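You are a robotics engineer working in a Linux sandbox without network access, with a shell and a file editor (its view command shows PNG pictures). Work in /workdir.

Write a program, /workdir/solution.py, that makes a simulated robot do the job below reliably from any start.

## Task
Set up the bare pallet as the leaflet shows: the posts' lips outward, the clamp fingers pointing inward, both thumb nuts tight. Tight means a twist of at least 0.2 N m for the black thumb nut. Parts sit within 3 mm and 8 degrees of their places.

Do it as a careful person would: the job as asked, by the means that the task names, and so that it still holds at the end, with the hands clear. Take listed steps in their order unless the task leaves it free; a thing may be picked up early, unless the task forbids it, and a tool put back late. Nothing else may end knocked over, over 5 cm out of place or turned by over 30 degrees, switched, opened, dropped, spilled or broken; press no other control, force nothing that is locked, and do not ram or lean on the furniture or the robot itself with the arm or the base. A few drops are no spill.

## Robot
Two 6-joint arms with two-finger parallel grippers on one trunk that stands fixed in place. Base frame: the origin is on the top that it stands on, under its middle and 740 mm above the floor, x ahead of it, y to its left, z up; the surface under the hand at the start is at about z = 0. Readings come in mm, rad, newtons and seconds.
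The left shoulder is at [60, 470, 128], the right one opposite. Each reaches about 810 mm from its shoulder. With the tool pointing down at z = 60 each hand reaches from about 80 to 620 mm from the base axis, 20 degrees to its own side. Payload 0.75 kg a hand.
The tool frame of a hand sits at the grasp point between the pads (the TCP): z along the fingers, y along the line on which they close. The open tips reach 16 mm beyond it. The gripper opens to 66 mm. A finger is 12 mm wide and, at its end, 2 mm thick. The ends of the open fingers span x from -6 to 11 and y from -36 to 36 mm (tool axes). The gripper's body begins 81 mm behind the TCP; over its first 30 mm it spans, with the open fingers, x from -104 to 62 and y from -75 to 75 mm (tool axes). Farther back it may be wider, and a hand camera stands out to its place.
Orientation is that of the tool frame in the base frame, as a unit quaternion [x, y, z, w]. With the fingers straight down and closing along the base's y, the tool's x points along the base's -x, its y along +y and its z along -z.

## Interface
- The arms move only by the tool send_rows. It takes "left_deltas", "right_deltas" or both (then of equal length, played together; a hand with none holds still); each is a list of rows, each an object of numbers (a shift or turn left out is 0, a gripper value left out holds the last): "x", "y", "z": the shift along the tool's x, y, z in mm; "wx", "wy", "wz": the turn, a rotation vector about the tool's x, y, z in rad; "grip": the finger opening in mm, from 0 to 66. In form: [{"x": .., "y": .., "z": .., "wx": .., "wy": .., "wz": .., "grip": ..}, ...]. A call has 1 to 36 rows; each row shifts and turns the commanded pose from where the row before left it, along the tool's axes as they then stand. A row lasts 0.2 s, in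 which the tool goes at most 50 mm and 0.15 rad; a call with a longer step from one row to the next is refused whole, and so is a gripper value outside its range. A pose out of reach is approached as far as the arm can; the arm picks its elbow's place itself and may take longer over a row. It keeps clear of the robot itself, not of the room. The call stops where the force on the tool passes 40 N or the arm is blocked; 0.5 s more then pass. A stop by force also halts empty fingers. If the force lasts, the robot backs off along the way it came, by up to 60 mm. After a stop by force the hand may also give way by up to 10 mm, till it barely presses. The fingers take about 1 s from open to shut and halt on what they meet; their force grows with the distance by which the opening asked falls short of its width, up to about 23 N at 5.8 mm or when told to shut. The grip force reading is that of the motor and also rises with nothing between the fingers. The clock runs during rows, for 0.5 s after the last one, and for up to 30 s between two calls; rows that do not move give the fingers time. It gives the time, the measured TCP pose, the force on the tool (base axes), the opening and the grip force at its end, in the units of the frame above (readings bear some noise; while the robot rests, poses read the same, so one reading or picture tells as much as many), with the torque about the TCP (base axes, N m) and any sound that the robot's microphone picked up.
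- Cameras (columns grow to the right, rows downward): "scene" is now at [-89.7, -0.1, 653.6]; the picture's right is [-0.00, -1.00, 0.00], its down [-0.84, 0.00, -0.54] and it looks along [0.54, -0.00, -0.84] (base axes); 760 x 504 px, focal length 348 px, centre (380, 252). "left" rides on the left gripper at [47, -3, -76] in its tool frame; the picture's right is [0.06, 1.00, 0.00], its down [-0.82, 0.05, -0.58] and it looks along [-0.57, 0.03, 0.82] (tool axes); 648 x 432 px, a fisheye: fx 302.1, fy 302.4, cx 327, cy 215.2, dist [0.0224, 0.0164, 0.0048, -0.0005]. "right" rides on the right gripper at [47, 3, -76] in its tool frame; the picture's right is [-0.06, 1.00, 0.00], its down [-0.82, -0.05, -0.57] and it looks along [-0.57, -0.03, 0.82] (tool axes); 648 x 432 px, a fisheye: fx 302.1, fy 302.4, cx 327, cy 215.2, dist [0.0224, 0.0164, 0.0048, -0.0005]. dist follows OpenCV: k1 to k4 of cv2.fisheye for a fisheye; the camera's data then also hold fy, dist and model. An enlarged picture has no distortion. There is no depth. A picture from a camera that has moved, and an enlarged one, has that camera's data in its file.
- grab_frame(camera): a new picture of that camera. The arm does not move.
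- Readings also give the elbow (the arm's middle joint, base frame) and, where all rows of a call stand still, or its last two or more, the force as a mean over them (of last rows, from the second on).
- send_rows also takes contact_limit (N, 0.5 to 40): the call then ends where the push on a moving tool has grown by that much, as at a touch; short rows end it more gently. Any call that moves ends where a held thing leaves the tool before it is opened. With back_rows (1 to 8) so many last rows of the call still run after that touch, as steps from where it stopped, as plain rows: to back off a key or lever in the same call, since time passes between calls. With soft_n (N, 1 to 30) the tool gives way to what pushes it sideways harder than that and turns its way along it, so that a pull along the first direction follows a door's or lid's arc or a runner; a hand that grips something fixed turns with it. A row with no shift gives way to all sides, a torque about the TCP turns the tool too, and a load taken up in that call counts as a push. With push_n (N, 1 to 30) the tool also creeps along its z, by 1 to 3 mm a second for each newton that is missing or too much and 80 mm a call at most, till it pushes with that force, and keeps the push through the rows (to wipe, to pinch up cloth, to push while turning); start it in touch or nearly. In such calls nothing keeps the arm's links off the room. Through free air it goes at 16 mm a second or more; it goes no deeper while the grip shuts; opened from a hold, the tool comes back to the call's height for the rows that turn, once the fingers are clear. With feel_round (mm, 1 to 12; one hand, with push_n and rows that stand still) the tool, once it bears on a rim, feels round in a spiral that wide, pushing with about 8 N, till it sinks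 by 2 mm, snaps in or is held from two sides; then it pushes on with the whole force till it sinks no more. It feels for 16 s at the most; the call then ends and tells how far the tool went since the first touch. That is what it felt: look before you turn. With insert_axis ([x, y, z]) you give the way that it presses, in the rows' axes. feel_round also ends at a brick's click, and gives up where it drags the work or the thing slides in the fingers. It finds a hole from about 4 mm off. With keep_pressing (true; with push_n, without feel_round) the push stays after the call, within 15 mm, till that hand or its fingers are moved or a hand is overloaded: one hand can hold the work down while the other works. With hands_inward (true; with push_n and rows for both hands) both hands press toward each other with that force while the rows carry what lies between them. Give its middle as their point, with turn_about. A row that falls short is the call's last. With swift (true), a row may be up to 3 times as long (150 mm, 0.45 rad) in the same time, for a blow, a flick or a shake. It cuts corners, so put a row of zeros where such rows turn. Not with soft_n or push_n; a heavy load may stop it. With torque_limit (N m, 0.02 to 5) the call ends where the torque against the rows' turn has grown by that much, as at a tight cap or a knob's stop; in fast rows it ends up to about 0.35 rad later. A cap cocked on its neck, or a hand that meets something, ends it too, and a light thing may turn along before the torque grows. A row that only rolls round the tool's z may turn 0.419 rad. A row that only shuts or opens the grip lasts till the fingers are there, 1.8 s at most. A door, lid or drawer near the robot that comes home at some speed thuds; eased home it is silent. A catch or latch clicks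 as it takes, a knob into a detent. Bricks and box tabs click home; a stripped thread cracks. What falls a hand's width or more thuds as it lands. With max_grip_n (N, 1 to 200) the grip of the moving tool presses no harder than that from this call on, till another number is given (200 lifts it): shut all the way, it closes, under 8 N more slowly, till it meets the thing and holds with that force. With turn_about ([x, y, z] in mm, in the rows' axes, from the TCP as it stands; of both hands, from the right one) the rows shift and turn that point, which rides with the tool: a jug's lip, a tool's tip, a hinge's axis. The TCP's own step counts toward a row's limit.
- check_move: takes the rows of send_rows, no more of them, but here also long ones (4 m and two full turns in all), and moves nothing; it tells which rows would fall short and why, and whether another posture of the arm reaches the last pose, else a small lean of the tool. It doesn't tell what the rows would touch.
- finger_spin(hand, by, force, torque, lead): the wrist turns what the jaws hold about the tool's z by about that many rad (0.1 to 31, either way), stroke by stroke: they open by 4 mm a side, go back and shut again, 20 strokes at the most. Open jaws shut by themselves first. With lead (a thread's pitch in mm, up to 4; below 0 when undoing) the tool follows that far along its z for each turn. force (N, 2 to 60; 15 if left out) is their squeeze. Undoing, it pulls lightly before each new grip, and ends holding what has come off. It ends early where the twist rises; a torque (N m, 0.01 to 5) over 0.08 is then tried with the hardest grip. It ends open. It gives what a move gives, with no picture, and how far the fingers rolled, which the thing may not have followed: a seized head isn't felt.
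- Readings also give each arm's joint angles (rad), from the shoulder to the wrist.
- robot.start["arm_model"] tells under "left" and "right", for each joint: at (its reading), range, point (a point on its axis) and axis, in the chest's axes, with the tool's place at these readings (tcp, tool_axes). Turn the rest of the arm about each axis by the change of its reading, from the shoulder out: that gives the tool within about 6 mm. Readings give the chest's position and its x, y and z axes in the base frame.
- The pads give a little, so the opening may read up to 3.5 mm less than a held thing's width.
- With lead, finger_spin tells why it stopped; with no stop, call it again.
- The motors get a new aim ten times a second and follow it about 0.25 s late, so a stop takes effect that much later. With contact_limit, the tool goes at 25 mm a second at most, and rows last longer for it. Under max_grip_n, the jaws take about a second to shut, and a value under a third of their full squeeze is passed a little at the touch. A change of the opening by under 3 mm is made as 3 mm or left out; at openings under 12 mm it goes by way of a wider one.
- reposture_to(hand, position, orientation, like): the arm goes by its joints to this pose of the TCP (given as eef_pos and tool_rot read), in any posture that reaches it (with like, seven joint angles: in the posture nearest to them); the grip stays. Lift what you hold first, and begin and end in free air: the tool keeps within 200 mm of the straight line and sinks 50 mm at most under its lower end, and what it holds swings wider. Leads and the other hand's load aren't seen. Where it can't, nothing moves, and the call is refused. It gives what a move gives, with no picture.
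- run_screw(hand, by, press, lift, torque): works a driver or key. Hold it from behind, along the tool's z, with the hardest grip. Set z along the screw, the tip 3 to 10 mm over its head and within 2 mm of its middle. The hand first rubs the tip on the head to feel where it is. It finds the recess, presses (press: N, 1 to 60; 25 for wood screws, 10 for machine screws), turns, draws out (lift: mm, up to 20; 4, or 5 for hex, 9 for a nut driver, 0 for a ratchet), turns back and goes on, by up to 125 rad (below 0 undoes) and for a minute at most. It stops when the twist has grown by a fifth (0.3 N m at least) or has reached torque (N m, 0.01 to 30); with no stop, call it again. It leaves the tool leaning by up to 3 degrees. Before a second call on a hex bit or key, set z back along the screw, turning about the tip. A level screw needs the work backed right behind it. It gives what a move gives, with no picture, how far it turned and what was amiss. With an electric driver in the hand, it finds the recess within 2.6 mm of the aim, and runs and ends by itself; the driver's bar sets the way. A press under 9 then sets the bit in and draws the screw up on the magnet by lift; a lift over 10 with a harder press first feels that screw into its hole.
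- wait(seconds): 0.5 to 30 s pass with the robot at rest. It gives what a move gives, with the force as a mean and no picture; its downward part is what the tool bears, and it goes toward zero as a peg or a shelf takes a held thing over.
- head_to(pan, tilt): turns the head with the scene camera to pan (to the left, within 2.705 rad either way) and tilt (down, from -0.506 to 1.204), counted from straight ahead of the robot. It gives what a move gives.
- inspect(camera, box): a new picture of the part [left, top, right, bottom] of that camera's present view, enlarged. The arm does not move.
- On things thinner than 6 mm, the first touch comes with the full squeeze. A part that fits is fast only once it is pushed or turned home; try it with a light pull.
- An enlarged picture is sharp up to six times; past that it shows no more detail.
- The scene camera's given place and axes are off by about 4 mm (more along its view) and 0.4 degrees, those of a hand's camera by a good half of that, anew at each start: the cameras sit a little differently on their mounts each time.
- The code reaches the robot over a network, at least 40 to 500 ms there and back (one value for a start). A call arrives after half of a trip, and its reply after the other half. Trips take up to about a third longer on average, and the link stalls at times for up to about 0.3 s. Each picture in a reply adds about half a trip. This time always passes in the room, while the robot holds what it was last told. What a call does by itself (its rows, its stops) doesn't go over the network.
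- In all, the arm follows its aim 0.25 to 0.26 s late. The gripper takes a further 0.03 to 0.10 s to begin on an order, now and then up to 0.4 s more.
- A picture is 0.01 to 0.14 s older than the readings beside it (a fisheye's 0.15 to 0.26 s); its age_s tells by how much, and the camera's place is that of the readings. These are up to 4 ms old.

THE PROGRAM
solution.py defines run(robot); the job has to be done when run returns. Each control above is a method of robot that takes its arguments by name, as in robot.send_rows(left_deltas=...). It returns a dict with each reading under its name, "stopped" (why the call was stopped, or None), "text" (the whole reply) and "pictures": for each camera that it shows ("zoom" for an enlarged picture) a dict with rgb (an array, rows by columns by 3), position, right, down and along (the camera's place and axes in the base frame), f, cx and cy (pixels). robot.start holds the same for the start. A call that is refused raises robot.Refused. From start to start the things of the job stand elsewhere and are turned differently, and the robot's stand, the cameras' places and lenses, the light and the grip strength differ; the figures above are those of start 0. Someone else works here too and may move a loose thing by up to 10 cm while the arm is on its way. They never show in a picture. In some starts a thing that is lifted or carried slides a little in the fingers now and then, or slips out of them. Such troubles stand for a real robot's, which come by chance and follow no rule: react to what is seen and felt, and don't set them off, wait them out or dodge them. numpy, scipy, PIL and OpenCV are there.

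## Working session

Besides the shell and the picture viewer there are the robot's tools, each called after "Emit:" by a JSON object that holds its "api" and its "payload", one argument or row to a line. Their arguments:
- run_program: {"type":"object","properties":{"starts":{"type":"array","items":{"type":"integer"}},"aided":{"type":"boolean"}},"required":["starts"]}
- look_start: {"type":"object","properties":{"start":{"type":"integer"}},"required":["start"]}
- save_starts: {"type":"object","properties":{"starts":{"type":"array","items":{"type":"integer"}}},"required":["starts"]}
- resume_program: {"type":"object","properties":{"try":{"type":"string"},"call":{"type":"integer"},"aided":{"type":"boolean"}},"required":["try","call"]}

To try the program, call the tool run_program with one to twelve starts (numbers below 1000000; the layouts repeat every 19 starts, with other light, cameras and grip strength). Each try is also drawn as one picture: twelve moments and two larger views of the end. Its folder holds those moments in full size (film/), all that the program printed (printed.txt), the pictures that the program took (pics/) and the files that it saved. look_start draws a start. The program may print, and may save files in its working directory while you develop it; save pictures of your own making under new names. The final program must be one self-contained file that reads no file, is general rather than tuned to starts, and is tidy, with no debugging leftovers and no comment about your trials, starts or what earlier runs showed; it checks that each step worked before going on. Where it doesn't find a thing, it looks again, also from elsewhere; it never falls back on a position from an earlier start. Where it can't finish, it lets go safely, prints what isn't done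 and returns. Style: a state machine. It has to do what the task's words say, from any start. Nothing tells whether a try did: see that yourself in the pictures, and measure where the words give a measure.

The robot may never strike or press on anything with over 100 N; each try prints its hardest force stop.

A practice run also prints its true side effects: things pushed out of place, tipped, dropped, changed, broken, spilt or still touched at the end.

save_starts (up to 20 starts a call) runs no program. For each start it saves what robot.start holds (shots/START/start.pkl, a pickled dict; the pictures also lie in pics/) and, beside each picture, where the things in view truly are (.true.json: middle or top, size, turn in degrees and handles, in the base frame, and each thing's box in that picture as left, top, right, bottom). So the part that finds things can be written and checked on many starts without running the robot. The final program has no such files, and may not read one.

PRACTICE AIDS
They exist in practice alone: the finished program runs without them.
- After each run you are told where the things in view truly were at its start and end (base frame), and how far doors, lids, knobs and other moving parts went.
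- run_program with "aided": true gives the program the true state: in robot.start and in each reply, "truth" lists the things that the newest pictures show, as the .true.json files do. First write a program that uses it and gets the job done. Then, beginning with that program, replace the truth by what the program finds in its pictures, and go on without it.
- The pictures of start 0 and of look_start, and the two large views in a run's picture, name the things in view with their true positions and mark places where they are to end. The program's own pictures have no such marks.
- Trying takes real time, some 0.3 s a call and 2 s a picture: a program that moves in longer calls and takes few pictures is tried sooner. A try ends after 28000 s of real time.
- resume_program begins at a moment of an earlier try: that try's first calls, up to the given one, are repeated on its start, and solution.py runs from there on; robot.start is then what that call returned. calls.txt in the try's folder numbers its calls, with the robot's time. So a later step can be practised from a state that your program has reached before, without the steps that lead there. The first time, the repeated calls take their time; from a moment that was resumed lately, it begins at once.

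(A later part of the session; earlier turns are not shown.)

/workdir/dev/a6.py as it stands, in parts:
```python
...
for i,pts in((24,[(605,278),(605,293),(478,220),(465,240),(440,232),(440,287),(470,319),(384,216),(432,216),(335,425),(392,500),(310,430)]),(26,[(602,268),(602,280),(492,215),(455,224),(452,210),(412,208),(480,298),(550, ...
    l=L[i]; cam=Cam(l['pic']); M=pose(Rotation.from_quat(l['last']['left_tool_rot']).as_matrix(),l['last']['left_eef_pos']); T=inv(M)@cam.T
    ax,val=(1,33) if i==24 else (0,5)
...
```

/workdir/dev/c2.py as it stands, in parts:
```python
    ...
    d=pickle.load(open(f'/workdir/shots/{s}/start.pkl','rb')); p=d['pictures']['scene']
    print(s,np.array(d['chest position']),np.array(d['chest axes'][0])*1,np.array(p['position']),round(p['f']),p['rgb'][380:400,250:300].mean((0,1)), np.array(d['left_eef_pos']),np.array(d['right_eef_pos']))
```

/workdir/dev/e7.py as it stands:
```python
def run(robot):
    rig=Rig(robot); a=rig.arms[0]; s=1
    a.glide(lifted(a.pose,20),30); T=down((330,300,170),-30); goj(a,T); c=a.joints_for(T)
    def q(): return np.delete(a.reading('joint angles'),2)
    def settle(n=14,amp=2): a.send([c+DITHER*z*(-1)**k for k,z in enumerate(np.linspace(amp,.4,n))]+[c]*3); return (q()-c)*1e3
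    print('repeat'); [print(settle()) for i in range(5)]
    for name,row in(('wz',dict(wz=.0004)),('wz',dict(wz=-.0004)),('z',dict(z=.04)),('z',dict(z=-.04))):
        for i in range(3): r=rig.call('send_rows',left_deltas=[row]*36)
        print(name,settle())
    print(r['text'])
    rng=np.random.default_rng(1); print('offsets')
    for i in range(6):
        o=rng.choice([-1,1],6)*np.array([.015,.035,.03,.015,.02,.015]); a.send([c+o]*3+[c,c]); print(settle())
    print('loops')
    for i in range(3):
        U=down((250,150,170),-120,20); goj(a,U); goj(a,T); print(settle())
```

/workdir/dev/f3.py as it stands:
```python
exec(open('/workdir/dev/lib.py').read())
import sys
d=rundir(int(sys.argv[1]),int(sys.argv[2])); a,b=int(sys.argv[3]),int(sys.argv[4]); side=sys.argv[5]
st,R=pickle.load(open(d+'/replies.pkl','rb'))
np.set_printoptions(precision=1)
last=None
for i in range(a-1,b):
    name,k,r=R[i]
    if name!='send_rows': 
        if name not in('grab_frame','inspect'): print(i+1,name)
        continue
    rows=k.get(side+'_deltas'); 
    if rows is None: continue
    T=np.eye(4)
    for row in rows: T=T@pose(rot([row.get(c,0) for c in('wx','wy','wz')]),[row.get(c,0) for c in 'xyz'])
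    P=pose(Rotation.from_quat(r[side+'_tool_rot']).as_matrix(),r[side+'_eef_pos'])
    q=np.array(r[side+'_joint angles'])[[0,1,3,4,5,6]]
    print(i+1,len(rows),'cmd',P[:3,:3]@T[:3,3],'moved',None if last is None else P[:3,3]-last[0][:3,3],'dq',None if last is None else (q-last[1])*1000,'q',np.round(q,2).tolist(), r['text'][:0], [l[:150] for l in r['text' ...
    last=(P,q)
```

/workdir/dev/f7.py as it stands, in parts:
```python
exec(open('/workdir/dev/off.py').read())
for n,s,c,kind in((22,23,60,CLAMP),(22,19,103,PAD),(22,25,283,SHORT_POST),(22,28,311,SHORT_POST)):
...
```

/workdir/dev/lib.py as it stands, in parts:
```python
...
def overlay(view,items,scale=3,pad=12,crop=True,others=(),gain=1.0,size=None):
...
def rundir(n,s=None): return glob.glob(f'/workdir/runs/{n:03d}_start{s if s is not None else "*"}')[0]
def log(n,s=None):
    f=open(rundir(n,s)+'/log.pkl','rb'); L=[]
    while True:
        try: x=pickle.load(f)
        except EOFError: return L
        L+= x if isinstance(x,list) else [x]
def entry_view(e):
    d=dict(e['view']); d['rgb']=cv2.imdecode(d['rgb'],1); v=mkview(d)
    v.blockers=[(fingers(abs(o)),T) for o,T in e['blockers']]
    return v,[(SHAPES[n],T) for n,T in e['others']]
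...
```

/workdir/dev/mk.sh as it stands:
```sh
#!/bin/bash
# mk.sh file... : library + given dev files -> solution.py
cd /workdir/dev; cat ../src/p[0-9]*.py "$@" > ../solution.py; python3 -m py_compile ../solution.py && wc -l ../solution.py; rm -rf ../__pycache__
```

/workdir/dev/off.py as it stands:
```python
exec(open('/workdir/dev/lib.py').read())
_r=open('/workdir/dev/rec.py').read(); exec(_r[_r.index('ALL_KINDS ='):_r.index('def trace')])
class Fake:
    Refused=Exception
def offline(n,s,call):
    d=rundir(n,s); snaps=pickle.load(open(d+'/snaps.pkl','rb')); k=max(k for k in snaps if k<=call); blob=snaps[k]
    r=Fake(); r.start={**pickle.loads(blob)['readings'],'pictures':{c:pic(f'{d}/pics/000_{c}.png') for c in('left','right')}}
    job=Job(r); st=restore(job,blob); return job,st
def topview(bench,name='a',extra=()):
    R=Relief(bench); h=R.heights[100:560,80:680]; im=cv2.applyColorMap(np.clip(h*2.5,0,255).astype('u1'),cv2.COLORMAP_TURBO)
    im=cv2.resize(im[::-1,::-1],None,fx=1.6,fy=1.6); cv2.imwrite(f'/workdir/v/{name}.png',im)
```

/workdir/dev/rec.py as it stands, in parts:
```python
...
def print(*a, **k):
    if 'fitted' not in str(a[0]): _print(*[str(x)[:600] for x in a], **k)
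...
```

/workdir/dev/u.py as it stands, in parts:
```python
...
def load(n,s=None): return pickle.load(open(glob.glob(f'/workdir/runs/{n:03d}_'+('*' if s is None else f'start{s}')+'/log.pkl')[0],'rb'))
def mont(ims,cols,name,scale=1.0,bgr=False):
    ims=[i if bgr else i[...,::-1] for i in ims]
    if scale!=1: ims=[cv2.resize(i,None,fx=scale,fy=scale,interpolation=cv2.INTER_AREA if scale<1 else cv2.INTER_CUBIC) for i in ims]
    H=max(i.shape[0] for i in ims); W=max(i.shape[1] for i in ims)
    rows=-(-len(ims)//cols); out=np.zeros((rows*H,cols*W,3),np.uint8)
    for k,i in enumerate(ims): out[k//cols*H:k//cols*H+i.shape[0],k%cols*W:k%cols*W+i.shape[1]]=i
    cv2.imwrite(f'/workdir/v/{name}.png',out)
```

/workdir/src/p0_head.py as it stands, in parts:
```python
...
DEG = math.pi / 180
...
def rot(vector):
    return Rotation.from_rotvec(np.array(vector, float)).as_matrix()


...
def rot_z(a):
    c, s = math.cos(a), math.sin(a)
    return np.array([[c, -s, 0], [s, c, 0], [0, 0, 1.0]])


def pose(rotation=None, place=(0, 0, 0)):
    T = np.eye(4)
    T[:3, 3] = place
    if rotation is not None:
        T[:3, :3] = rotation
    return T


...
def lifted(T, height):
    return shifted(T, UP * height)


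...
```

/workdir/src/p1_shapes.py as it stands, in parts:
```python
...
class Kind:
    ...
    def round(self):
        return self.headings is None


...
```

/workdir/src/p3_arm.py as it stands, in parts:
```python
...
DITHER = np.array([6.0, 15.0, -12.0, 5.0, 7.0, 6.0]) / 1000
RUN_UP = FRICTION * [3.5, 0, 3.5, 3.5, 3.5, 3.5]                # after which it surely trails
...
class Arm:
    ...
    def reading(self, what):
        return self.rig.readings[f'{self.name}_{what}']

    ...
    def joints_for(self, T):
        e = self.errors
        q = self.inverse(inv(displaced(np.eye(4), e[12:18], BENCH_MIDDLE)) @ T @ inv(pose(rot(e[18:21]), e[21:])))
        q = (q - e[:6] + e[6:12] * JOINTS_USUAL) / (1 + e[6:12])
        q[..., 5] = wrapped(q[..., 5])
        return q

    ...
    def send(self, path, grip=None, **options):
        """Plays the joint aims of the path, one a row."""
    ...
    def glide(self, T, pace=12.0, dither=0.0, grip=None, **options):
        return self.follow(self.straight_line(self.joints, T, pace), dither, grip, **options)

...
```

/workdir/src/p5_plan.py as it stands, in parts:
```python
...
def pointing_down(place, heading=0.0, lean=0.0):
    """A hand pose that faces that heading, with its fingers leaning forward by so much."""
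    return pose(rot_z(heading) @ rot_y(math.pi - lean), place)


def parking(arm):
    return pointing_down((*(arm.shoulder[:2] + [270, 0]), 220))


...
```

Emit:
{"api": "run_program", "payload": {
  "starts": [38,42,44,37,34,40],
  "aided": true
}}

```text
start 38: the program ran to its end; ended at 1356 s after 696 calls; force stops 0; side effects: none; picture: runs/023_start38/film.png
truly, at the start (base frame, mm): tall corner post middle [376.0, 460.0, 37.0], turned 118.0 degrees; tall corner post middle [568.0, 224.0, 37.0], turned 7.0 degrees; short corner post middle [192.0, 40.0, 28.0], turned 78.0 degrees; short corner post middle [206.0, -27.0, 28.0], turned 26.0 degrees; rest pad middle [175.0, 152.0, 14.0], turned -9.0 degrees; locating pin middle [240.0, 270.0, 38.0], turned -100.0 degrees; rest pad middle [522.0, 206.0, 21.0], turned 103.0 degrees; locating pin middle [230.0, 209.0, 38.0], turned -100.0 degrees; spacer sleeve middle [521.0, -118.0, 18.0], turned 180.0 degrees; clamp finger middle [188.0, -147.0, 6.0], turned 19.0 degrees; spacer sleeve middle [153.0, -280.0, 18.0], turned -5.0 degrees; clamp finger middle [409.0, -250.0, 6.0], turned -148.0 degrees; black thumb nut middle [238.0, -310.0, 8.0], turned 60.0 degrees; black thumb nut middle [345.0, -286.0, 8.0], turned 21.0 degrees; bare pallet middle [390.0, 10.0, 47.0], turned -90.0 degrees; pin block middle [205.0, 245.0, 11.0], turned -100.0 degrees
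truly, at the end (base frame, mm): tall corner post middle [338.0, 170.0, 53.0], turned -90.0 degrees; tall corner post middle [443.0, 170.0, 53.0], turned -90.0 degrees; short corner post middle [338.0, -65.0, 44.0], turned 90.0 degrees; short corner post middle [442.0, -64.0, 44.0], turned 90.0 degrees; rest pad middle [390.0, -15.0, 37.0], turned 159.0 degrees; locating pin middle [448.0, -10.0, 48.0], turned 48.0 degrees; rest pad middle [390.0, 105.0, 37.0], turned 43.0 degrees; locating pin middle [332.0, 110.0, 48.0], turned -106.0 degrees; spacer sleeve middle [451.0, 45.0, 50.0], turned 105.0 degrees; clamp finger middle [443.0, 44.0, 74.0], turned -90.0 degrees; spacer sleeve middle [330.0, 46.0, 50.0], turned 118.0 degrees; clamp finger middle [338.0, 46.0, 74.0], turned 90.0 degrees; black thumb nut middle [450.0, 45.0, 87.0], turned -174.0 degrees; black thumb nut middle [330.0, 45.0, 87.0], turned -47.0 degrees; post block middle [455.0, 305.0, 11.0], turned -90.0 degrees; pin block middle [204.0, 245.0, 11.0], turned -100.0 degrees
approach: the spacer sleeve is not where it was seen
thumb nut tightened to 0.38 N m
thumb nut tightened to 0.49 N m
The pallet is set up.
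real 1223 cpu 96 mem 370

start 42: the program ran to its end; ended at 1467 s after 746 calls; force stops 0; side effects: none; picture: runs/023_start42/film.png
truly, at the start (base frame, mm): tall corner post middle [457.0, 449.0, 37.0], turned -48.0 degrees; tall corner post middle [510.0, 228.0, 37.0], turned -42.0 degrees; short corner post middle [196.0, 178.0, 28.0], turned 34.0 degrees; short corner post middle [550.0, 436.0, 28.0], turned -81.0 degrees; rest pad middle [100.0, 68.0, 21.0], turned 170.0 degrees; locating pin middle [347.0, 332.0, 38.0], turned -85.0 degrees; rest pad middle [385.0, 426.0, 21.0], turned -29.0 degrees; locating pin middle [352.0, 270.0, 38.0], turned -85.0 degrees; spacer sleeve middle [256.0, 38.0, 18.0], turned 131.0 degrees; clamp finger middle [337.0, -388.0, 6.0], turned 115.0 degrees; spacer sleeve middle [558.0, -363.0, 18.0], turned 157.0 degrees; clamp finger middle [630.0, -155.0, 6.0], turned 59.0 degrees; black thumb nut middle [536.0, -179.0, 8.0], turned 8.0 degrees; black thumb nut middle [266.0, -34.0, 8.0], turned 7.0 degrees; bare pallet middle [390.0, 10.0, 47.0], turned -90.0 degrees; pin block middle [319.0, 298.0, 11.0], turned -85.0 degrees
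truly, at the end (base frame, mm): tall corner post middle [442.0, 170.0, 53.0], turned -90.0 degrees; tall corner post middle [338.0, 170.0, 53.0], turned -90.0 degrees; short corner post middle [338.0, -65.0, 44.0], turned 90.0 degrees; short corner post middle [442.0, -65.0, 44.0], turned 90.0 degrees; rest pad middle [390.0, -15.0, 37.0], turned 42.0 degrees; locating pin middle [332.0, 110.0, 48.0], turned -124.0 degrees; rest pad middle [390.0, 105.0, 37.0], turned -61.0 degrees; locating pin middle [448.0, -10.0, 48.0], turned 46.0 degrees; spacer sleeve middle [330.0, 45.0, 50.0], turned 145.0 degrees; clamp finger middle [337.0, 46.0, 74.0], turned 90.0 degrees; spacer sleeve middle [450.0, 46.0, 50.0], turned -147.0 degrees; clamp finger middle [443.0, 45.0, 74.0], turned -91.0 degrees; black thumb nut middle [450.0, 45.0, 87.0], turned 44.0 degrees; black thumb nut middle [330.0, 45.0, 87.0], turned -74.0 degrees; pin block middle [319.0, 298.0, 11.0], turned -85.0 degrees; post block middle [455.0, 305.0, 11.0], turned -90.0 degrees
insert: the clamp finger does not go home
thumb nut tightened to 0.43 N m
thumb nut tightened to 0.40 N m
The pallet is set up.
real 1324 cpu 78 mem 367

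start 44: the program ran to its end; ended at 2408 s after 1059 calls; force stops 0; side effects: none; picture: runs/023_start44/film.png
truly, at the start (base frame, mm): tall corner post middle [510.0, 267.0, 37.0], turned -122.0 degrees; tall corner post middle [495.0, 121.0, 37.0], turned -61.0 degrees; short corner post middle [508.0, 342.0, 13.0], turned 115.0 degrees; short corner post middle [194.0, 32.0, 28.0], turned 62.0 degrees; rest pad middle [121.0, 85.0, 21.0], turned -111.0 degrees; locating pin middle [289.0, 302.0, 38.0], turned -90.0 degrees; rest pad middle [95.0, 205.0, 21.0], turned -69.0 degrees; locating pin middle [290.0, 240.0, 38.0], turned -90.0 degrees; spacer sleeve middle [229.0, -369.0, 18.0], turned 72.0 degrees; clamp finger middle [135.0, -25.0, 6.0], turned 163.0 degrees; spacer sleeve middle [66.0, -58.0, 18.0], turned 56.0 degrees; clamp finger middle [439.0, -271.0, 6.0], turned 78.0 degrees; black thumb nut middle [122.0, -201.0, 8.0], turned -167.0 degrees; black thumb nut middle [217.0, -433.0, 8.0], turned -47.0 degrees; bare pallet middle [340.0, -40.0, 47.0], turned -90.0 degrees; pin block middle [259.0, 271.0, 11.0], turned -90.0 degrees
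truly, at the end (base frame, mm): tall corner post middle [289.0, 124.0, 53.0], turned -89.0 degrees; tall corner post middle [394.0, 125.0, 53.0], turned -89.0 degrees; short corner post middle [396.0, -110.0, 44.0], turned 91.0 degrees; short corner post middle [292.0, -111.0, 44.0], turned 91.0 degrees; rest pad middle [343.0, -60.0, 37.0], turned -147.0 degrees; locating pin middle [284.0, 64.0, 48.0], turned -112.0 degrees; rest pad middle [342.0, 60.0, 37.0], turned -40.0 degrees; locating pin middle [402.0, -54.0, 48.0], turned 50.0 degrees; spacer sleeve middle [283.0, 0.0, 50.0], turned -166.0 degrees; clamp finger middle [396.0, 1.0, 74.0], turned -93.0 degrees; spacer sleeve middle [404.0, 1.0, 50.0], turned -93.0 degrees; clamp finger middle [290.0, 0.0, 74.0], turned 91.0 degrees; black thumb nut middle [283.0, -1.0, 87.0], turned 163.0 degrees; black thumb nut middle [403.0, 1.0, 87.0], turned -180.0 degrees; post block middle [395.0, 282.0, 11.0], turned -86.0 degrees; pin block middle [259.0, 271.0, 11.0], turned -89.0 degrees
thumb nut tightened to 0.37 N m
run_down: the pallet does not show where it should be
thumb nut tightened to 0.30 N m
verify: the spacer sleeve does not sit in its seat
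search: there is no clear way for the hand
search: there is no clear way for the hand
search: there is no clear way for the hand
search: there is no clear way for the hand
search: there is no clear way for the hand
search: there is no clear way for the hand
plan: no hand can get at the spacer sleeve
search: there is no clear way for the hand
search: there is no clear way for the hand
search: there is no clear way for the hand
plan: no hand can get at the spacer sleeve
search: there is no clear way for the hand
plan: no hand can get at the spacer sleeve
search: there is no clear way for the hand
search: there is no clear way for the hand
search: there is no clear way for the hand
Not done: spacer sleeve
real 2770 cpu 1064 mem 626

start 37: the program ran to its end; ended at 2178 s after 994 calls; force stops 0; side effects: none; picture: runs/023_start37/film.png
truly, at the start (base frame, mm): tall corner post middle [516.0, 352.0, 37.0], turned 82.0 degrees; tall corner post middle [522.0, 31.0, 37.0], turned 47.0 degrees; short corner post middle [574.0, 247.0, 28.0], turned -38.0 degrees; short corner post middle [511.0, -101.0, 28.0], turned 81.0 degrees; rest pad middle [217.0, 356.0, 21.0], turned 139.0 degrees; locating pin middle [338.0, 260.0, 38.0], turned -95.0 degrees; rest pad middle [161.0, 76.0, 21.0], turned 156.0 degrees; locating pin middle [333.0, 199.0, 38.0], turned -95.0 degrees; spacer sleeve middle [189.0, -1.0, 18.0], turned -144.0 degrees; clamp finger middle [536.0, -364.0, 6.0], turned 40.0 degrees; spacer sleeve middle [462.0, -283.0, 18.0], turned 10.0 degrees; clamp finger middle [200.0, -184.0, 6.0], turned -38.0 degrees; black thumb nut middle [263.0, -104.0, 8.0], turned -61.0 degrees; black thumb nut middle [600.0, -289.0, 8.0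], turned 101.0 degrees; pin block middle [305.0, 232.0, 11.0], turned -95.0 degrees; bare pallet middle [390.0, -40.0, 47.0], turned -90.0 degrees
truly, at the end (base frame, mm): tall corner post middle [338.0, 120.0, 53.0], turned -90.0 degrees; tall corner post middle [442.0, 120.0, 53.0], turned -90.0 degrees; short corner post middle [442.0, -115.0, 44.0], turned 90.0 degrees; short corner post middle [338.0, -115.0, 44.0], turned 90.0 degrees; rest pad middle [390.0, -65.0, 37.0], turned 120.0 degrees; locating pin middle [332.0, 60.0, 48.0], turned -101.0 degrees; rest pad middle [390.0, 55.0, 37.0], turned -169.0 degrees; locating pin middle [448.0, -60.0, 48.0], turned 29.0 degrees; spacer sleeve middle [330.0, -5.0, 50.0], turned 167.0 degrees; clamp finger middle [338.0, -4.0, 74.0], turned 90.0 degrees; spacer sleeve middle [450.0, -5.0, 50.0], turned 34.0 degrees; clamp finger middle [443.0, -6.0, 74.0], turned -86.0 degrees; black thumb nut middle [330.0, -5.0, 87.0], turned -27.0 degrees; black thumb nut middle [450.0, -5.0, 87.0], turned 111.0 degrees; pin block middle [304.0, 232.0, 11.0], turned -95.0 degrees; post block middle [455.0, 255.0, 11.0], turned -90.0 degrees
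approach: the rest pad is not between the fingers
thumb nut tightened to 0.45 N m
thumb nut tightened to 0.38 N m
verify: the spacer sleeve does not sit in its seat
approach: the spacer sleeve is not where it was seen
plan: no hand can get at the spacer sleeve
approach: the spacer sleeve is not where it was seen
approach: the spacer sleeve is not where it was seen
search: there is no clear way for the hand
plan: no hand can get at the spacer sleeve
search: there is no clear way for the hand
approach: the spacer sleeve is not where it was seen
approach: the spacer sleeve is not where it was seen
plan: no hand can get at the spacer sleeve
approach: the spacer sleeve is not where it was seen
search: there is no clear way for the hand
search: there is no clear way for the hand
search: there is no clear way for the hand
search: there is no clear way for the hand
search: there is no clear way for the hand
Not done: spacer sleeve
real 2548 cpu 1009 mem 610

start 34: the program ran to its end; ended at 1259 s after 622 calls; force stops 0; side effects: none; picture: runs/023_start34/film.png
truly, at the start (base frame, mm): tall corner post middle [185.0, 177.0, 37.0], turned -15.0 degrees; tall corner post middle [390.0, 127.0, 37.0], turned 2.0 degrees; short corner post middle [529.0, -84.0, 28.0], turned -48.0 degrees; short corner post middle [261.0, -44.0, 28.0], turned -61.0 degrees; rest pad middle [249.0, 79.0, 21.0], turned 163.0 degrees; locating pin middle [331.0, 236.0, 38.0], turned -90.0 degrees; rest pad middle [208.0, -23.0, 21.0], turned -125.0 degrees; locating pin middle [331.0, 174.0, 38.0], turned -90.0 degrees; spacer sleeve middle [269.0, -130.0, 18.0], turned 43.0 degrees; clamp finger middle [360.0, -425.0, 6.0], turned 22.0 degrees; spacer sleeve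 middle [624.0, -387.0, 18.0], turned 163.0 degrees; clamp finger middle [495.0, -378.0, 6.0], turned 19.0 degrees; black thumb nut middle [304.0, -412.0, 8.0], turned -173.0 degrees; black thumb nut middle [364.0, -521.0, 8.0], turned 24.0 degrees; bare pallet middle [390.0, -90.0, 47.0], turned -90.0 degrees; pin block middle [300.0, 205.0, 11.0], turned -90.0 degrees
truly, at the end (base frame, mm): tall corner post middle [442.0, 69.0, 53.0], turned -89.0 degrees; tall corner post middle [337.0, 70.0, 53.0], turned -90.0 degrees; short corner post middle [442.0, -165.0, 44.0], turned 90.0 degrees; short corner post middle [338.0, -166.0, 44.0], turned 90.0 degrees; rest pad middle [390.0, 4.0, 37.0], turned 169.0 degrees; locating pin middle [448.0, -110.0, 48.0], turned -31.0 degrees; rest pad middle [390.0, -115.0, 37.0], turned 178.0 degrees; locating pin middle [331.0, 10.0, 48.0], turned -42.0 degrees; spacer sleeve middle [330.0, -55.0, 50.0], turned 57.0 degrees; clamp finger middle [337.0, -56.0, 74.0], turned 90.0 degrees; spacer sleeve middle [450.0, -55.0, 50.0], turned 106.0 degrees; clamp finger middle [443.0, -54.0, 74.0], turned -90.0 degrees; black thumb nut middle [450.0, -55.0, 87.0], turned -78.0 degrees; black thumb nut middle [330.0, -55.0, 87.0], turned 90.0 degrees; pin block middle [300.0, 205.0, 11.0], turned -90.0 degrees; post block middle [455.0, 205.0, 11.0], turned -90.0 degrees
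thumb nut tightened to 0.42 N m
thumb nut tightened to 0.43 N m
The pallet is set up.
real 1145 cpu 117 mem 371

start 40: the program ran to its end; ended at 1554 s after 820 calls; force stops 0; side effects: none; picture: runs/023_start40/film.png
truly, at the start (base frame, mm): tall corner post middle [91.0, 31.0, 37.0], turned -90.0 degrees; tall corner post middle [152.0, 59.0, 37.0], turned -92.0 degrees; short corner post middle [462.0, 70.0, 28.0], turned 19.0 degrees; short corner post middle [487.0, -43.0, 28.0], turned -7.0 degrees; rest pad middle [201.0, -36.0, 21.0], turned 92.0 degrees; locating pin middle [282.0, 215.0, 38.0], turned -98.0 degrees; rest pad middle [254.0, 288.0, 21.0], turned -179.0 degrees; locating pin middle [273.0, 154.0, 38.0], turned -98.0 degrees; spacer sleeve middle [384.0, -453.0, 18.0], turned 99.0 degrees; clamp finger middle [317.0, -357.0, 6.0], turned 0.0 degrees; spacer sleeve middle [220.0, -90.0, 18.0], turned 117.0 degrees; clamp finger middle [183.0, -171.0, 6.0], turned -35.0 degrees; black thumb nut middle [473.0, -237.0, 8.0], turned -90.0 degrees; black thumb nut middle [545.0, -355.0, 8.0], turned 78.0 degrees; bare pallet middle [340.0, -90.0, 47.0], turned -90.0 degrees; post block middle [405.0, 205.0, 11.0], turned -90.0 degrees
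truly, at the end (base frame, mm): tall corner post middle [392.0, 69.0, 53.0], turned -90.0 degrees; tall corner post middle [288.0, 69.0, 53.0], turned -90.0 degrees; short corner post middle [392.0, -165.0, 44.0], turned 90.0 degrees; short corner post middle [287.0, -165.0, 44.0], turned 90.0 degrees; rest pad middle [340.0, -115.0, 37.0], turned 75.0 degrees; locating pin middle [282.0, 9.0, 48.0], turned -116.0 degrees; rest pad middle [340.0, 4.0, 37.0], turned 168.0 degrees; locating pin middle [398.0, -110.0, 48.0], turned -94.0 degrees; spacer sleeve middle [280.0, -55.0, 50.0], turned 131.0 degrees; clamp finger middle [287.0, -54.0, 74.0], turned 90.0 degrees; spacer sleeve middle [400.0, -55.0, 50.0], turned 133.0 degrees; clamp finger middle [393.0, -55.0, 74.0], turned -91.0 degrees; black thumb nut middle [280.0, -55.0, 87.0], turned -84.0 degrees; black thumb nut middle [400.0, -55.0, 87.0], turned -61.0 degrees; post block middle [405.0, 205.0, 11.0], turned -90.0 degrees; pin block middle [247.0, 189.0, 11.0], turned -98.0 degrees
approach: the spacer sleeve is not where it was seen
grip: stopped in row 9 (right hand): the held thing left the tool; the commanded pose is now the measured one
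thumb nut tightened to 0.46 N m
thumb nut tightened to 0.40 N m
verify: the spacer sleeve does not sit in its seat
approach: the spacer sleeve is not where it was seen
approach: the spacer sleeve is not where it was seen
plan: no hand can get at the spacer sleeve
plan: no hand can get at the spacer sleeve
plan: no hand can get at the spacer sleeve
plan: no hand can get at the spacer sleeve
plan: no hand can get at the spacer sleeve
plan: no hand can get at the spacer sleeve
approach: the spacer sleeve is not where it was seen
plan: no hand can get at the spacer sleeve
approach: the spacer sleeve is not where it was seen
plan: no hand can get at the spacer sleeve
plan: no hand can get at the spacer sleeve
approach: the spacer sleeve is not where it was seen
Not done: spacer sleeve
real 1511 cpu 264 mem 376
```

```bash
cd /workdir; cat > dev/mv.py <<'E'
exec(open('/workdir/dev/lib.py').read())
import sys
n=int(sys.argv[1])
for s in map(int,sys.argv[2:]):
    L=log(n,s); last={}; st=''; seen={}
    for e in L:
        if e['tag']=='==': st=e['line']
        for t in e['truth'] or []:
            if 'pallet' in t['name'] or 'block' in t['name']:
                c=np.r_[t['centre'][:2],t['yaw']]
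                if t['name'] in last and abs(c-last[t['name']]).max()>1.9: print(s,t['name'],last[t['name']],'->',c,'between',seen[t['name']],'and',e['n'],'|',st)
                if t['name'] not in last or abs(c-last[t['name']]).max()>1.9: last[t['name']]=c
                seen[t['name']]=e['n']
E
python3 dev/mv.py 23 38 42 44 37 34 40; for s in 38 42 37 40; do echo "-- $s"; grep -m2 -B7 TROUBLE runs/023_start$s/trace.txt | cut -c1-190; done
```

```text
44 bare pallet [340. -40. -90.] -> [343. -35. -89.] between 711 and 715 | 662 1328 == RUN_DOWN right thumb nut
-- 38
308 592 seated 0.7 -1.4 0.5
308 592 == SURVEY right short post
315 598 survey True [384.8  46.7] -89.42 missing []
315 598 == PLAN right short post
315 598 plan spacer sleeve [ 517.5 -120.2   -0. ] up 1.00 right cost 1.2 tilt 15 11
315 598 == APPROACH right spacer sleeve
317 607 sight 0.07 [ 9.4  6.   0.3  0.   0.  -0. ]
317 607 TROUBLE the spacer sleeve is not where it was seen
-- 42
477 914 == INSERT left clamp finger
479 918 sight 0.82 [-0.  0. -0.  0. -0. -0.]
479 918 insert 6 [ 0.3 -3.8 26.  -0.8 -0.9 -0.2] [0.7, 0.2, 4.1] None
481 936 sight 0.80 [ 0. -0. -0. -0.  0.  0.]
481 936 insert 8 [ 0.4 -5.6 26.  -1.4 -0.9 -0. ] [-5.5, 4.1, 7.6] None
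483 953 sight 0.80 [-0.   0.  -0.  -0.1 -0.   0. ]
483 953 insert 11 [ 0.3 -5.9 25.9 -1.6 -1.7 -0.6] [4.1, -1.9, 11.1] None
483 953 TROUBLE the clamp finger does not go home
-- 37
62 123 == SURVEY left rest pad
69 129 survey True [391.4  -5.1] -89.77 missing []
69 129 == PLAN left rest pad
69 129 plan rest pad [218.1 349.5  15.9] up 1.00 left cost 2.2 tilt 25 11
69 129 == APPROACH left rest pad
71 137 sight 0.92 [-1.2  0.1 -0.3 -0.1  0.1  0. ]
73 143 sight 0.00 [-0.2 -0.3  0.   0.  -0.   0. ]
73 143 TROUBLE the rest pad is not between the fingers
--
701 1379 verify thumb nut 0.81
701 1379 verify thumb nut 0.82
701 1379 verify spacer sleeve 0.60
701 1379 verify spacer sleeve 0.00
704 1391 pallet True [-0.7  0.1  0.   0.   0.  -0.1]
705 1391 sight 0.00 [ 0.  0.  0.  0. -0.  0.]
705 1391 seated inf inf inf
705 1391 TROUBLE the spacer sleeve does not sit in its seat
-- 40
342 623 seated 1.1 0.2 0.0
342 623 == SURVEY right spacer sleeve
349 628 survey True [342.1 -53.8] -89.91 missing []
349 628 == PLAN right spacer sleeve
349 628 plan spacer sleeve [378.2 599.7  10. ] up 0.00 left cost 15.4 tilt 50 11
349 628 == APPROACH left spacer sleeve
352 640 sight 0.00 [ 0.  0.  0. -0. -0.  0.]
352 640 TROUBLE the spacer sleeve is not where it was seen
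--
423 762 plan clamp finger [ 319.3 -353.9   -0.2] up 1.00 right cost 0.2 tilt 0 11
423 762 == APPROACH right clamp finger
425 772 sight 0.82 [-0.3 -0.1  1.7 -1.9  0.  -0.3]
427 778 sight 0.87 [ 0.   0.5 -1.1  1.1 -0.1  0. ]
427 778 off [-0.5  1.3  1.5]
427 778 == GRIP right clamp finger
428 779 grip 20.9 33.3
429 781 TROUBLE stopped in row 9 (right hand): the held thing left the tool; the commanded pose is now the measured one
```

```bash
cd /workdir; cat > dev/g1.py <<'E'
exec(open('/workdir/dev/lib.py').read())
ims=[]
for s,ns in((38,[317]),(37,[71,73]),(42,[477,479]),(44,[715,714,713,716])):
    L=log(23,s)
    for e in L:
        if e['n'] in ns and 'view' in e:
            v,o=entry_view(e); im=overlay(v,[(SHAPES[e['shape']],e['T'])],others=o,crop=False,size=400)
            cv2.putText(im,f"{s} {e['n']}",(4,16),0,.6,(255,255,0),2); ims.append(im)
mont(ims[:8],4,'a')
E
python3 dev/g1.py; sed -n '/^470 /,/^479 /p' runs/023_start42/trace.txt | cut -c1-170;  sed -n '/^656 /,/^760 /p' runs/023_start44/trace.txt | grep -v "pallet True\|sight" | cut -c1-200; sed -n '/^317 /,/^330 /p' runs/023_start38/trace.txt | cut -c1-170
```

```text
470 907 sight 0.80 [ 0.   0.  -0.  -0.   0.1  0. ]
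471 907 pallet True [-0.2 -0.   0.1 -0.   0.   0. ]
471 907 align [-0.8 -1.4 -0.8  0.1  0.1  0.2] 1.6 0.2 [-2.8 -6.1  8.2  0.9 -4.8 -5.6]
473 910 sight 0.80 [-0.   0.  -0.   0.  -0.1 -0. ]
474 910 pallet True [-0.2 -0.1 -0.  -0.   0.   0. ]
474 910 align [ 0.1  1.8 -5.1  0.3  0.3  0.1] 1.8 0.4 [ 0.2 -9.  -2.7 -0.6  1.  -6. ]
476 914 sight 0.82 [ 0. -0. -0.  0.  0.  0.]
477 914 pallet True [-0.1  0.   0.1 -0.  -0.   0. ]
477 914 align [-0.4 -1.3  4.9 -0.1 -0.2 -0.1] 1.4 0.3 [-2.9 -8.2 11.1  2.  -9.8 -5.4]
477 914 == INSERT left clamp finger
479 918 sight 0.82 [-0.  0. -0.  0. -0. -0.]
658 1319 centre [ 1.4 -0.7  4.3]
660 1324 centre [-1.1  0.  -3.3]
662 1328 centre [ 0.2 -1.2 -0.9]
662 1328 == RUN_DOWN right thumb nut
665 1337 stroke [-0.05 -1.09 -2.32] 2.69 [0.1, -0.1, -0.01] [0.0, -0.8, -1.8] 26.2 None
669 1348 stroke [-0.35 -0.65  0.59] 2.69 [0.01, -0.12, 0.04] [-0.9, -1.3, 0.6] 26.4 None
673 1360 stroke [-0.17  0.33 -1.  ] 2.68 [0.0, -0.18, 0.05] [1.7, 3.4, 0.3] 25.7 None
677 1368 centre [-0.3  1.7  5.2]
679 1372 centre [-0.5 -0.9 -5.9]
681 1377 centre [ 1.1 -0.4  3.1]
683 1382 centre [-1.5  1.   0.8]
686 1390 stroke [-0.03  0.45 -2.8 ] 2.69 [0.02, -0.16, 0.02] [0.7, 0.8, 0.5] 25.7 None
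690 1398 centre [ 0.2 -0.5 -2.2]
692 1403 centre [ 0.6 -0.7  1.6]
695 1412 stroke [-0.03  1.53  0.22] 2.69 [0.08, -0.06, 0.07] [0.8, 1.1, -3.1] 26.0 None
699 1422 stroke [-0.2   0.31 -0.01] 2.69 [0.05, -0.07, 0.02] [-2.2, -2.3, 0.0] 26.6 None
703 1433 stroke [-0.02  1.01 -0.4 ] 2.68 [0.15, -0.02, 0.04] [0.7, 0.8, -2.9] 26.0 None
707 1444 stroke [-0.39 -0.2  -2.84] 2.70 [-0.17, 0.1, 0.01] [2.0, 3.0, 2.0] 26.2 None
711 1452 stroke [-4.43  1.77 -5.23] -2.08 [0.05, 0.01, -0.1] [-1.0, -1.7, -0.1] 26.2 stopped in row 4 (right hand): the torque grew by the amount
715 1460 pallet False [ 0. -0. -0. -0.  0.  0.]
715 1460 TROUBLE the pallet does not show where it should be
715 1460 == RECOVER right thumb nut
717 1464 == SURVEY right thumb nut
724 1470 survey True [338.3   0.9] -89.18 missing []
724 1470 == PLAN right thumb nut
724 1470 == REACH_NUT right thumb nut
724 1470 nut right [397.7  -4.2 102.9] lean 6.0
729 1486 centre [-1.8  1.   1.4]
731 1491 centre [-0.3 -0.6 -2.6]
733 1496 centre [ 1.8  0.3 -0.1]
735 1500 centre [-0.6  0.7  7. ]
737 1505 centre [-1.  -0.7 -3.8]
739 1510 centre [1.6 0.3 0.3]
739 1510 == RUN_DOWN right thumb nut
742 1515 stroke [-0.22  1.12 -1.8 ] -2.60 [-0.01, -0.11, -0.14] [-2.3, -3.4, -0.6] 26.2 stopped in row 2 (right hand): the torque grew by the amount
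746 1523 centre [-1.2 -0.2  2. ]
748 1528 centre [1.1 0.  3. ]
750 1533 centre [-0.   0.5  2.4]
751 1533 nut height 0.2
751 1533 == TIGHTEN right thumb nut
767 1556 tighten -0.00 [0.   0.23 0.19 0.28 0.29 0.3  0.26 0.21 0.17] 26.4 25.9
770 1560 == SURVEY right thumb nut
777 1566 survey True [338.3   0.9] -89.18 missing []
777 1566 == PLAN right thumb nut
777 1566 == VERIFY right thumb nut
783 1566 verify tall post 0.90
783 1566 verify tall post 0.92
783 1566 verify short post 0.76
783 1566 verify short post 0.76
783 1566 verify clamp finger 0.91
783 1566 verify clamp finger 0.96
783 1566 verify locating pin 0.91
783 1566 verify locating pin 0.91
783 1566 verify thumb nut 0.83
783 1566 verify rest pad 0.88
783 1566 verify rest pad 0.85
783 1566 verify thumb nut 0.80
783 1566 verify spacer sleeve 0.47
783 1566 verify spacer sleeve 0.00
787 1581 seated inf inf inf
787 1581 TROUBLE the spacer sleeve does not sit in its seat
787 1581 == RECOVER right spacer sleeve
789 1584 == SURVEY right spacer sleeve
797 1594 survey True [338.3   0.9] -89.18 missing ['spacer sleeve']
797 1594 == PLAN right spacer sleeve
797 1594 == SEARCH right spacer sleeve
809 1594 TROUBLE there is no clear way for the hand
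809 1594 == RECOVER left spacer sleeve
810 1649 == SURVEY left spacer sleeve
816 1649 survey True [338.3   0.9] -89.18 missing ['spacer sleeve']
816 1649 == PLAN left spacer sleeve
816 1649 == SEARCH left spacer sleeve
828 1649 TROUBLE there is no clear way for the hand
828 1649 == RECOVER left spacer sleeve
829 1712 == SURVEY left spacer sleeve
835 1712 survey True [338.3   0.9] -89.18 missing ['spacer sleeve']
835 1712 == PLAN left spacer sleeve
835 1712 == SEARCH left spacer sleeve
847 1712 TROUBLE there is no clear way for the hand
847 1712 == RECOVER left spacer sleeve
848 1771 == SURVEY left spacer sleeve
854 1771 survey True [338.3   0.9] -89.17 missing ['spacer sleeve']
854 1771 == PLAN left spacer sleeve
854 1771 == SEARCH left spacer sleeve
866 1771 TROUBLE there is no clear way for the hand
866 1771 == RECOVER left spacer sleeve
867 1833 == SURVEY left spacer sleeve
873 1833 survey True [338.3   0.9] -89.18 missing ['spacer sleeve']
873 1833 == PLAN left spacer sleeve
873 1833 == SEARCH left spacer sleeve
885 1833 TROUBLE there is no clear way for the hand
885 1833 == RECOVER left spacer sleeve
886 1895 == SURVEY left spacer sleeve
892 1895 survey True [338.3   0.9] -89.18 missing ['spacer sleeve']
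892 1895 == PLAN left spacer sleeve
892 1895 == SEARCH left spacer sleeve
904 1895 TROUBLE there is no clear way for the hand
904 1895 == RECOVER left spacer sleeve
905 1960 == SURVEY left spacer sleeve
911 1960 survey True [338.3   0.9] -89.18 missing []
911 1960 == PLAN left spacer sleeve
911 1960 TROUBLE no hand can get at the spacer sleeve
911 1960 == RECOVER left spacer sleeve
912 1973 == SURVEY left spacer sleeve
918 1973 survey True [338.3   0.9] -89.18 missing ['spacer sleeve']
918 1973 == PLAN left spacer sleeve
918 1973 == SEARCH left spacer sleeve
930 1973 TROUBLE there is no clear way for the hand
930 1973 == RECOVER left spacer sleeve
931 2035 == SURVEY left spacer sleeve
937 2035 survey True [338.3   0.9] -89.18 missing ['spacer sleeve']
937 2035 == PLAN left spacer sleeve
937 2035 == SEARCH left spacer sleeve
949 2035 TROUBLE there is no clear way for the hand
949 2035 == RECOVER left spacer sleeve
950 2097 == SURVEY left spacer sleeve
956 2097 survey True [338.3   0.9] -89.18 missing ['spacer sleeve']
956 2097 == PLAN left spacer sleeve
956 2097 == SEARCH left spacer sleeve
968 2097 TROUBLE there is no clear way for the hand
968 2097 == RECOVER left spacer sleeve
969 2161 == SURVEY left spacer sleeve
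975 2161 survey True [338.3   0.9] -89.18 missing []
975 2161 == PLAN left spacer sleeve
975 2161 TROUBLE no hand can get at the spacer sleeve
975 2161 == RECOVER left spacer sleeve
976 2174 == SURVEY left spacer sleeve
982 2174 survey True [338.3   0.9] -89.17 missing ['spacer sleeve']
982 2174 == PLAN left spacer sleeve
982 2174 == SEARCH left spacer sleeve
994 2174 TROUBLE there is no clear way for the hand
994 2174 == RECOVER left spacer sleeve
995 2237 == SURVEY left spacer sleeve
1001 2237 survey True [338.3   0.9] -89.17 missing []
1001 2237 == PLAN left spacer sleeve
1001 2237 TROUBLE no hand can get at the spacer sleeve
1001 2237 == RECOVER left spacer sleeve
1002 2250 == SURVEY left spacer sleeve
1008 2250 survey True [338.3   0.9] -89.18 missing ['spacer sleeve']
1008 2250 == PLAN left spacer sleeve
1008 2250 == SEARCH left spacer sleeve
1020 2250 TROUBLE there is no clear way for the hand
1020 2250 == RECOVER left spacer sleeve
1021 2310 == SURVEY left spacer sleeve
1028 2312 survey True [338.3   0.9] -89.18 missing ['spacer sleeve']
1028 2312 == PLAN left spacer sleeve
1028 2312 == SEARCH left spacer sleeve
1040 2312 TROUBLE there is no clear way for the hand
1040 2312 == RECOVER left spacer sleeve
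1041 2377 == SURVEY left spacer sleeve
1047 2377 survey True [338.3   0.9] -89.18 missing ['spacer sleeve']
1047 2377 == PLAN left spacer sleeve
1047 2377 == SEARCH left spacer sleeve
1059 2377 TROUBLE there is no clear way for the hand
1059 2377 == GIVE_UP left spacer sleeve
317 607 sight 0.07 [ 9.4  6.   0.3  0.   0.  -0. ]
317 607 TROUBLE the spacer sleeve is not where it was seen
317 607 == RECOVER right spacer sleeve
319 610 == SURVEY right spacer sleeve
326 615 survey True [384.8  46.7] -89.42 missing []
326 615 == PLAN right spacer sleeve
326 615 plan spacer sleeve [ 150.5 -285.7    0. ] up 1.00 right cost 1.2 tilt 15 11
326 615 == APPROACH right spacer sleeve
328 626 sight 0.92 [ 0.3  0.9  0.6  0.  -0.3  0.4]
330 632 sight 0.81 [-0.1 -0.2 -0.3 -0.  -0.  -0. ]
```

View /workdir/v/a.png

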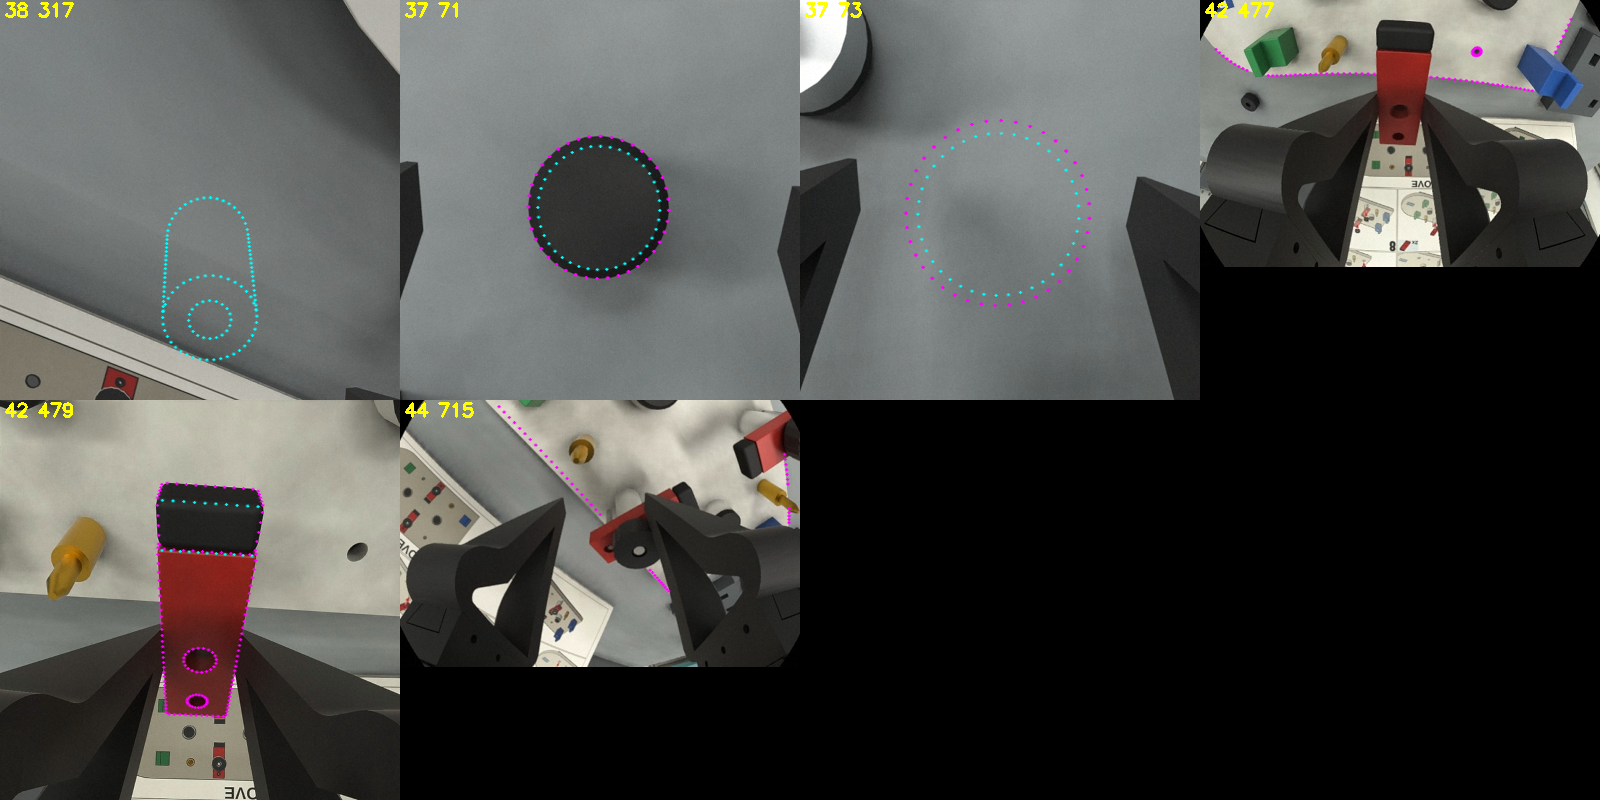

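```bash
cd /workdir; cat > dev/g2.py <<'E'
exec(open('/workdir/dev/lib.py').read())
def tr(L,name,ns):
    for n in ns:
        e=[e for e in L if e['n']==n][0]; print(' ',n,[(np.round(t['centre']).tolist(),t.get('tilt')) for t in e['truth'] if name in t['name']])
tr(log(23,37),'pad',[69,71,73]); tr(log(23,38),'sleeve',[315,317,326])
L=log(23,40)
for e in L:
    if e['tag']=='survey' and e['n']<420: print(e['n'],[np.round(T[:3,3]).tolist() for k,T in e['things'] if 'sleeve' in k],e['line'][e['line'].index('missing'):])
E
python3 dev/g2.py;  sed -n '/^73 /,/^90 /p' runs/023_start37/trace.txt | grep plan | cut -c1-170
```

```text
  69 [([217.0, 356.0, 21.0], 0), ([390.0, 55.0, 37.0], 0)]
  71 [([217.0, 356.0, 21.0], 0), ([390.0, 55.0, 37.0], 0)]
  73 [([177.0, 326.0, 21.0], 180), ([390.0, 55.0, 37.0], 0)]
  315 [([521.0, -118.0, 18.0], 0), ([153.0, -280.0, 18.0], 0)]
  317 [([514.0, -46.0, 18.0], 0), ([153.0, -280.0, 18.0], 0)]
  326 [([514.0, -46.0, 18.0], 0), ([153.0, -280.0, 18.0], 0)]
37 [[378.0, 600.0, 10.0], [386.0, -456.0, 0.0]] missing []
67 [[378.0, 600.0, 10.0], [386.0, -456.0, 0.0]] missing []
102 [[378.0, 600.0, 10.0], [386.0, -456.0, 0.0]] missing []
132 [[378.0, 600.0, 10.0], [386.0, -456.0, 0.0]] missing []
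162 [[378.0, 600.0, 10.0], [386.0, -456.0, 0.0]] missing []
198 [[378.0, 600.0, 10.0], [386.0, -456.0, 0.0]] missing []
226 [[378.0, 600.0, 10.0], [386.0, -456.0, 0.0]] missing []
261 [[378.0, 600.0, 10.0], [386.0, -456.0, 0.0]] missing []
285 [[378.0, 600.0, 10.0], [386.0, -456.0, 0.0]] missing []
313 [[378.0, 600.0, 10.0], [386.0, -456.0, 0.0]] missing []
349 [[378.0, 600.0, 10.0], [282.0, -59.0, 32.0]] missing []
361 [[282.0, -59.0, 32.0], [222.0, -94.0, 0.0]] missing []
396 [[282.0, -59.0, 32.0], [402.0, -59.0, 32.0]] missing []
82 150 plan rest pad [177.4 319.6  25.9] up -1.00 left cost 27.9 tilt 41 11
```

```bash
cd /workdir; python3 dev/f3.py 23 37 69 73 left; cat > dev/g3.py <<'E'
exec(open('/workdir/dev/off.py').read())
job,st=offline(23,37,69)
d=rundir(23,37); st,R=pickle.load(open(d+'/replies.pkl','rb'))
for i in(69,71): print(R[i][0],R[i][2]['text'][:420].replace('\n',' | '))
r=R[69][2]; T=pose(Rotation.from_quat(r['left_tool_rot']).as_matrix(),r['left_eef_pos']); print(T[:3,:3].T)
a=job.rig.arms[0]
for row in R[71][1]['left_deltas']:
    T=T@pose(rot([row.get(c,0) for c in('wx','wy','wz')]),[row.get(c,0) for c in 'xyz']); print(np.round(T[:3,3]).tolist(),end=' ')
E
python3 dev/g3.py; ls runs/023_start37/film | head -20
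```

```text
70 27 cmd [-175.6  -78.2  -61.9] moved None dq None q [0.52, -0.14, 2.23, 0.13, 1.44, 0.12]  []
72 24 cmd [ -2.    2.1 -66.4] moved [ -1.    0.6 -66.6] dq [   2.  161.   98.    3. -239.  -14.] q [0.52, 0.02, 2.33, 0.13, 1.2, 0.1]  []
send_rows time_s: 136.9 | left_eef_pos: [223.5, 349.4, 101.0] | left_tool_rot: [0.174, 0.964, 0.003, -0.2] | left_contact_force: [1.9, -0.5, 0.3] | left_mean force: [1.23, -0.82, -0.09] | left_wrist_torque: [0.02, 0.08, 0.0] | left_opening: 49.9 | left_finger_force: 0.1 | left_joint angles: [0.515, -0.145, 0.0, 2.234, 0.126, 1.44, 0.115] | left_elbow: [74.0, 462.0, 433.0] | right_eef_pos: [328.2, -461.9, 220.1] | right_tool_rot: [-0.018, 0.999, 0.0
send_rows time_s: 142.6 | left_eef_pos: [222.5, 350.0, 34.4] | left_tool_rot: [0.168, 0.964, 0.01, -0.208] | left_contact_force: [-0.5, -0.4, -0.5] | left_mean force: [0.15, 0.05, -0.61] | left_wrist_torque: [-0.02, -0.07, -0.03] | left_opening: 49.9 | left_finger_force: 0.1 | left_joint angles: [0.517, 0.016, 0.0, 2.332, 0.129, 1.201, 0.101] | left_elbow: [115.9, 438.0, 427.0] | right_eef_pos: [328.2, -461.9, 220.1] | right_tool_rot: [-0.018, 0.99
[[-0.86  0.33  0.39]
 [ 0.34  0.94 -0.06]
 [-0.38  0.08 -0.92]]
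[221.0, 351.0, 84.0] [220.0, 352.0, 70.0] [220.0, 351.0, 63.0] [219.0, 351.0, 55.0] [219.0, 351.0, 47.0] [219.0, 351.0, 39.0] [219.0, 351.0, 31.0] [224.0, 344.0, 33.0] [221.0, 356.0, 36.0] [223.0, 345.0, 33.0] [221.0, 355.0, 36.0] [223.0, 346.0, 33.0] [221.0, 354.0, 36.0] [223.0, 347.0, 34.0] [222.0, 354.0, 35.0] [223.0, 347.0, 34.0] [222.0, 353.0, 35.0] [223.0, 348.0, 34.0] [222.0, 352.0, 35.0] [223.0, 349.0, 34.0] [222.0, 351.0, 35.0] [222.0, 350.0, 35.0] [222.0, 350.0, 35.0] [222.0, 350.0, 35.0] 00_0s.png
01_56s.png
02_129s.png
03_199s.png
04_312s.png
05_472s.png
06_743s.png
07_1040s.png
08_1288s.png
09_1509s.png
10_1931s.png
11_2178s.png
```

```bash
cd /workdir/dev; cat > e13.py <<'E'

def HOOK(job):
    arm = job.rig.arms[1]
    job.rig.arms[0].glide(parking(job.rig.arms[0]), 35); arm.glide(parking(arm), 35)
    def rec():
        return np.r_[np.array(arm.reading('joint angles'))[[0, 1, 3, 4, 5]] * 1000, arm.reading('eef_pos')]
    for dist in (575, 562, 535):
        T = pointing_down((*(arm.shoulder[:2] + dist * rot_z(30 * DEG)[:2, 0]), 135), 30 * DEG, 5 * DEG * 0)
        T[:3, 3] -= rot_z(30 * DEG)[:, 0] * 18
        arm.glide(T, 25); q = arm.joints_for(T); out = {}
        def dith(size, n, hold=1):
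            aims = [q + DITHER * s * (-1) ** k for k, s in enumerate(np.linspace(size, 0.4, n)) for _ in range(hold)]
            arm.send(aims + [q] * 3)
        def low():
            way = q - arm.joints_for(lifted(T, 17)); start = q - np.where(way > -0.002, 1, -1) * np.maximum(abs(way), RUN_UP)
            arm.send([*np.linspace(q, start, 4)[1:], *np.linspace(start, q, 6)[1:], q, q, q])
        def slow():
            way = q - arm.joints_for(lifted(T, 17)); start = q - np.where(way > -0.002, 1, -1) * np.maximum(abs(way), RUN_UP)
            arm.send([*np.linspace(q, start, 4)[1:], *(q + np.outer(np.linspace(1, 0, 16)[1:] ** 2, start - q)), q, q, q])
        for name, f in (('dith', lambda: dith(2, 14)), ('dith2', lambda: dith(2, 12, 2)), ('low', low), ('slow', slow), ('zero', lambda: arm.send([q] * 6))):
            A = []
            for k in range(6): f(); A.append(rec())
            A = np.array(A)
            print('%.2f' % q[2], name, 'mean', (A.mean(0) - np.r_[q[:5] * 1000, T[:3, 3]]), 'sd', A.std(0))
    raise Enough
E
./mk.sh rec.py e13.py
```

```text
2039 ../solution.py
```

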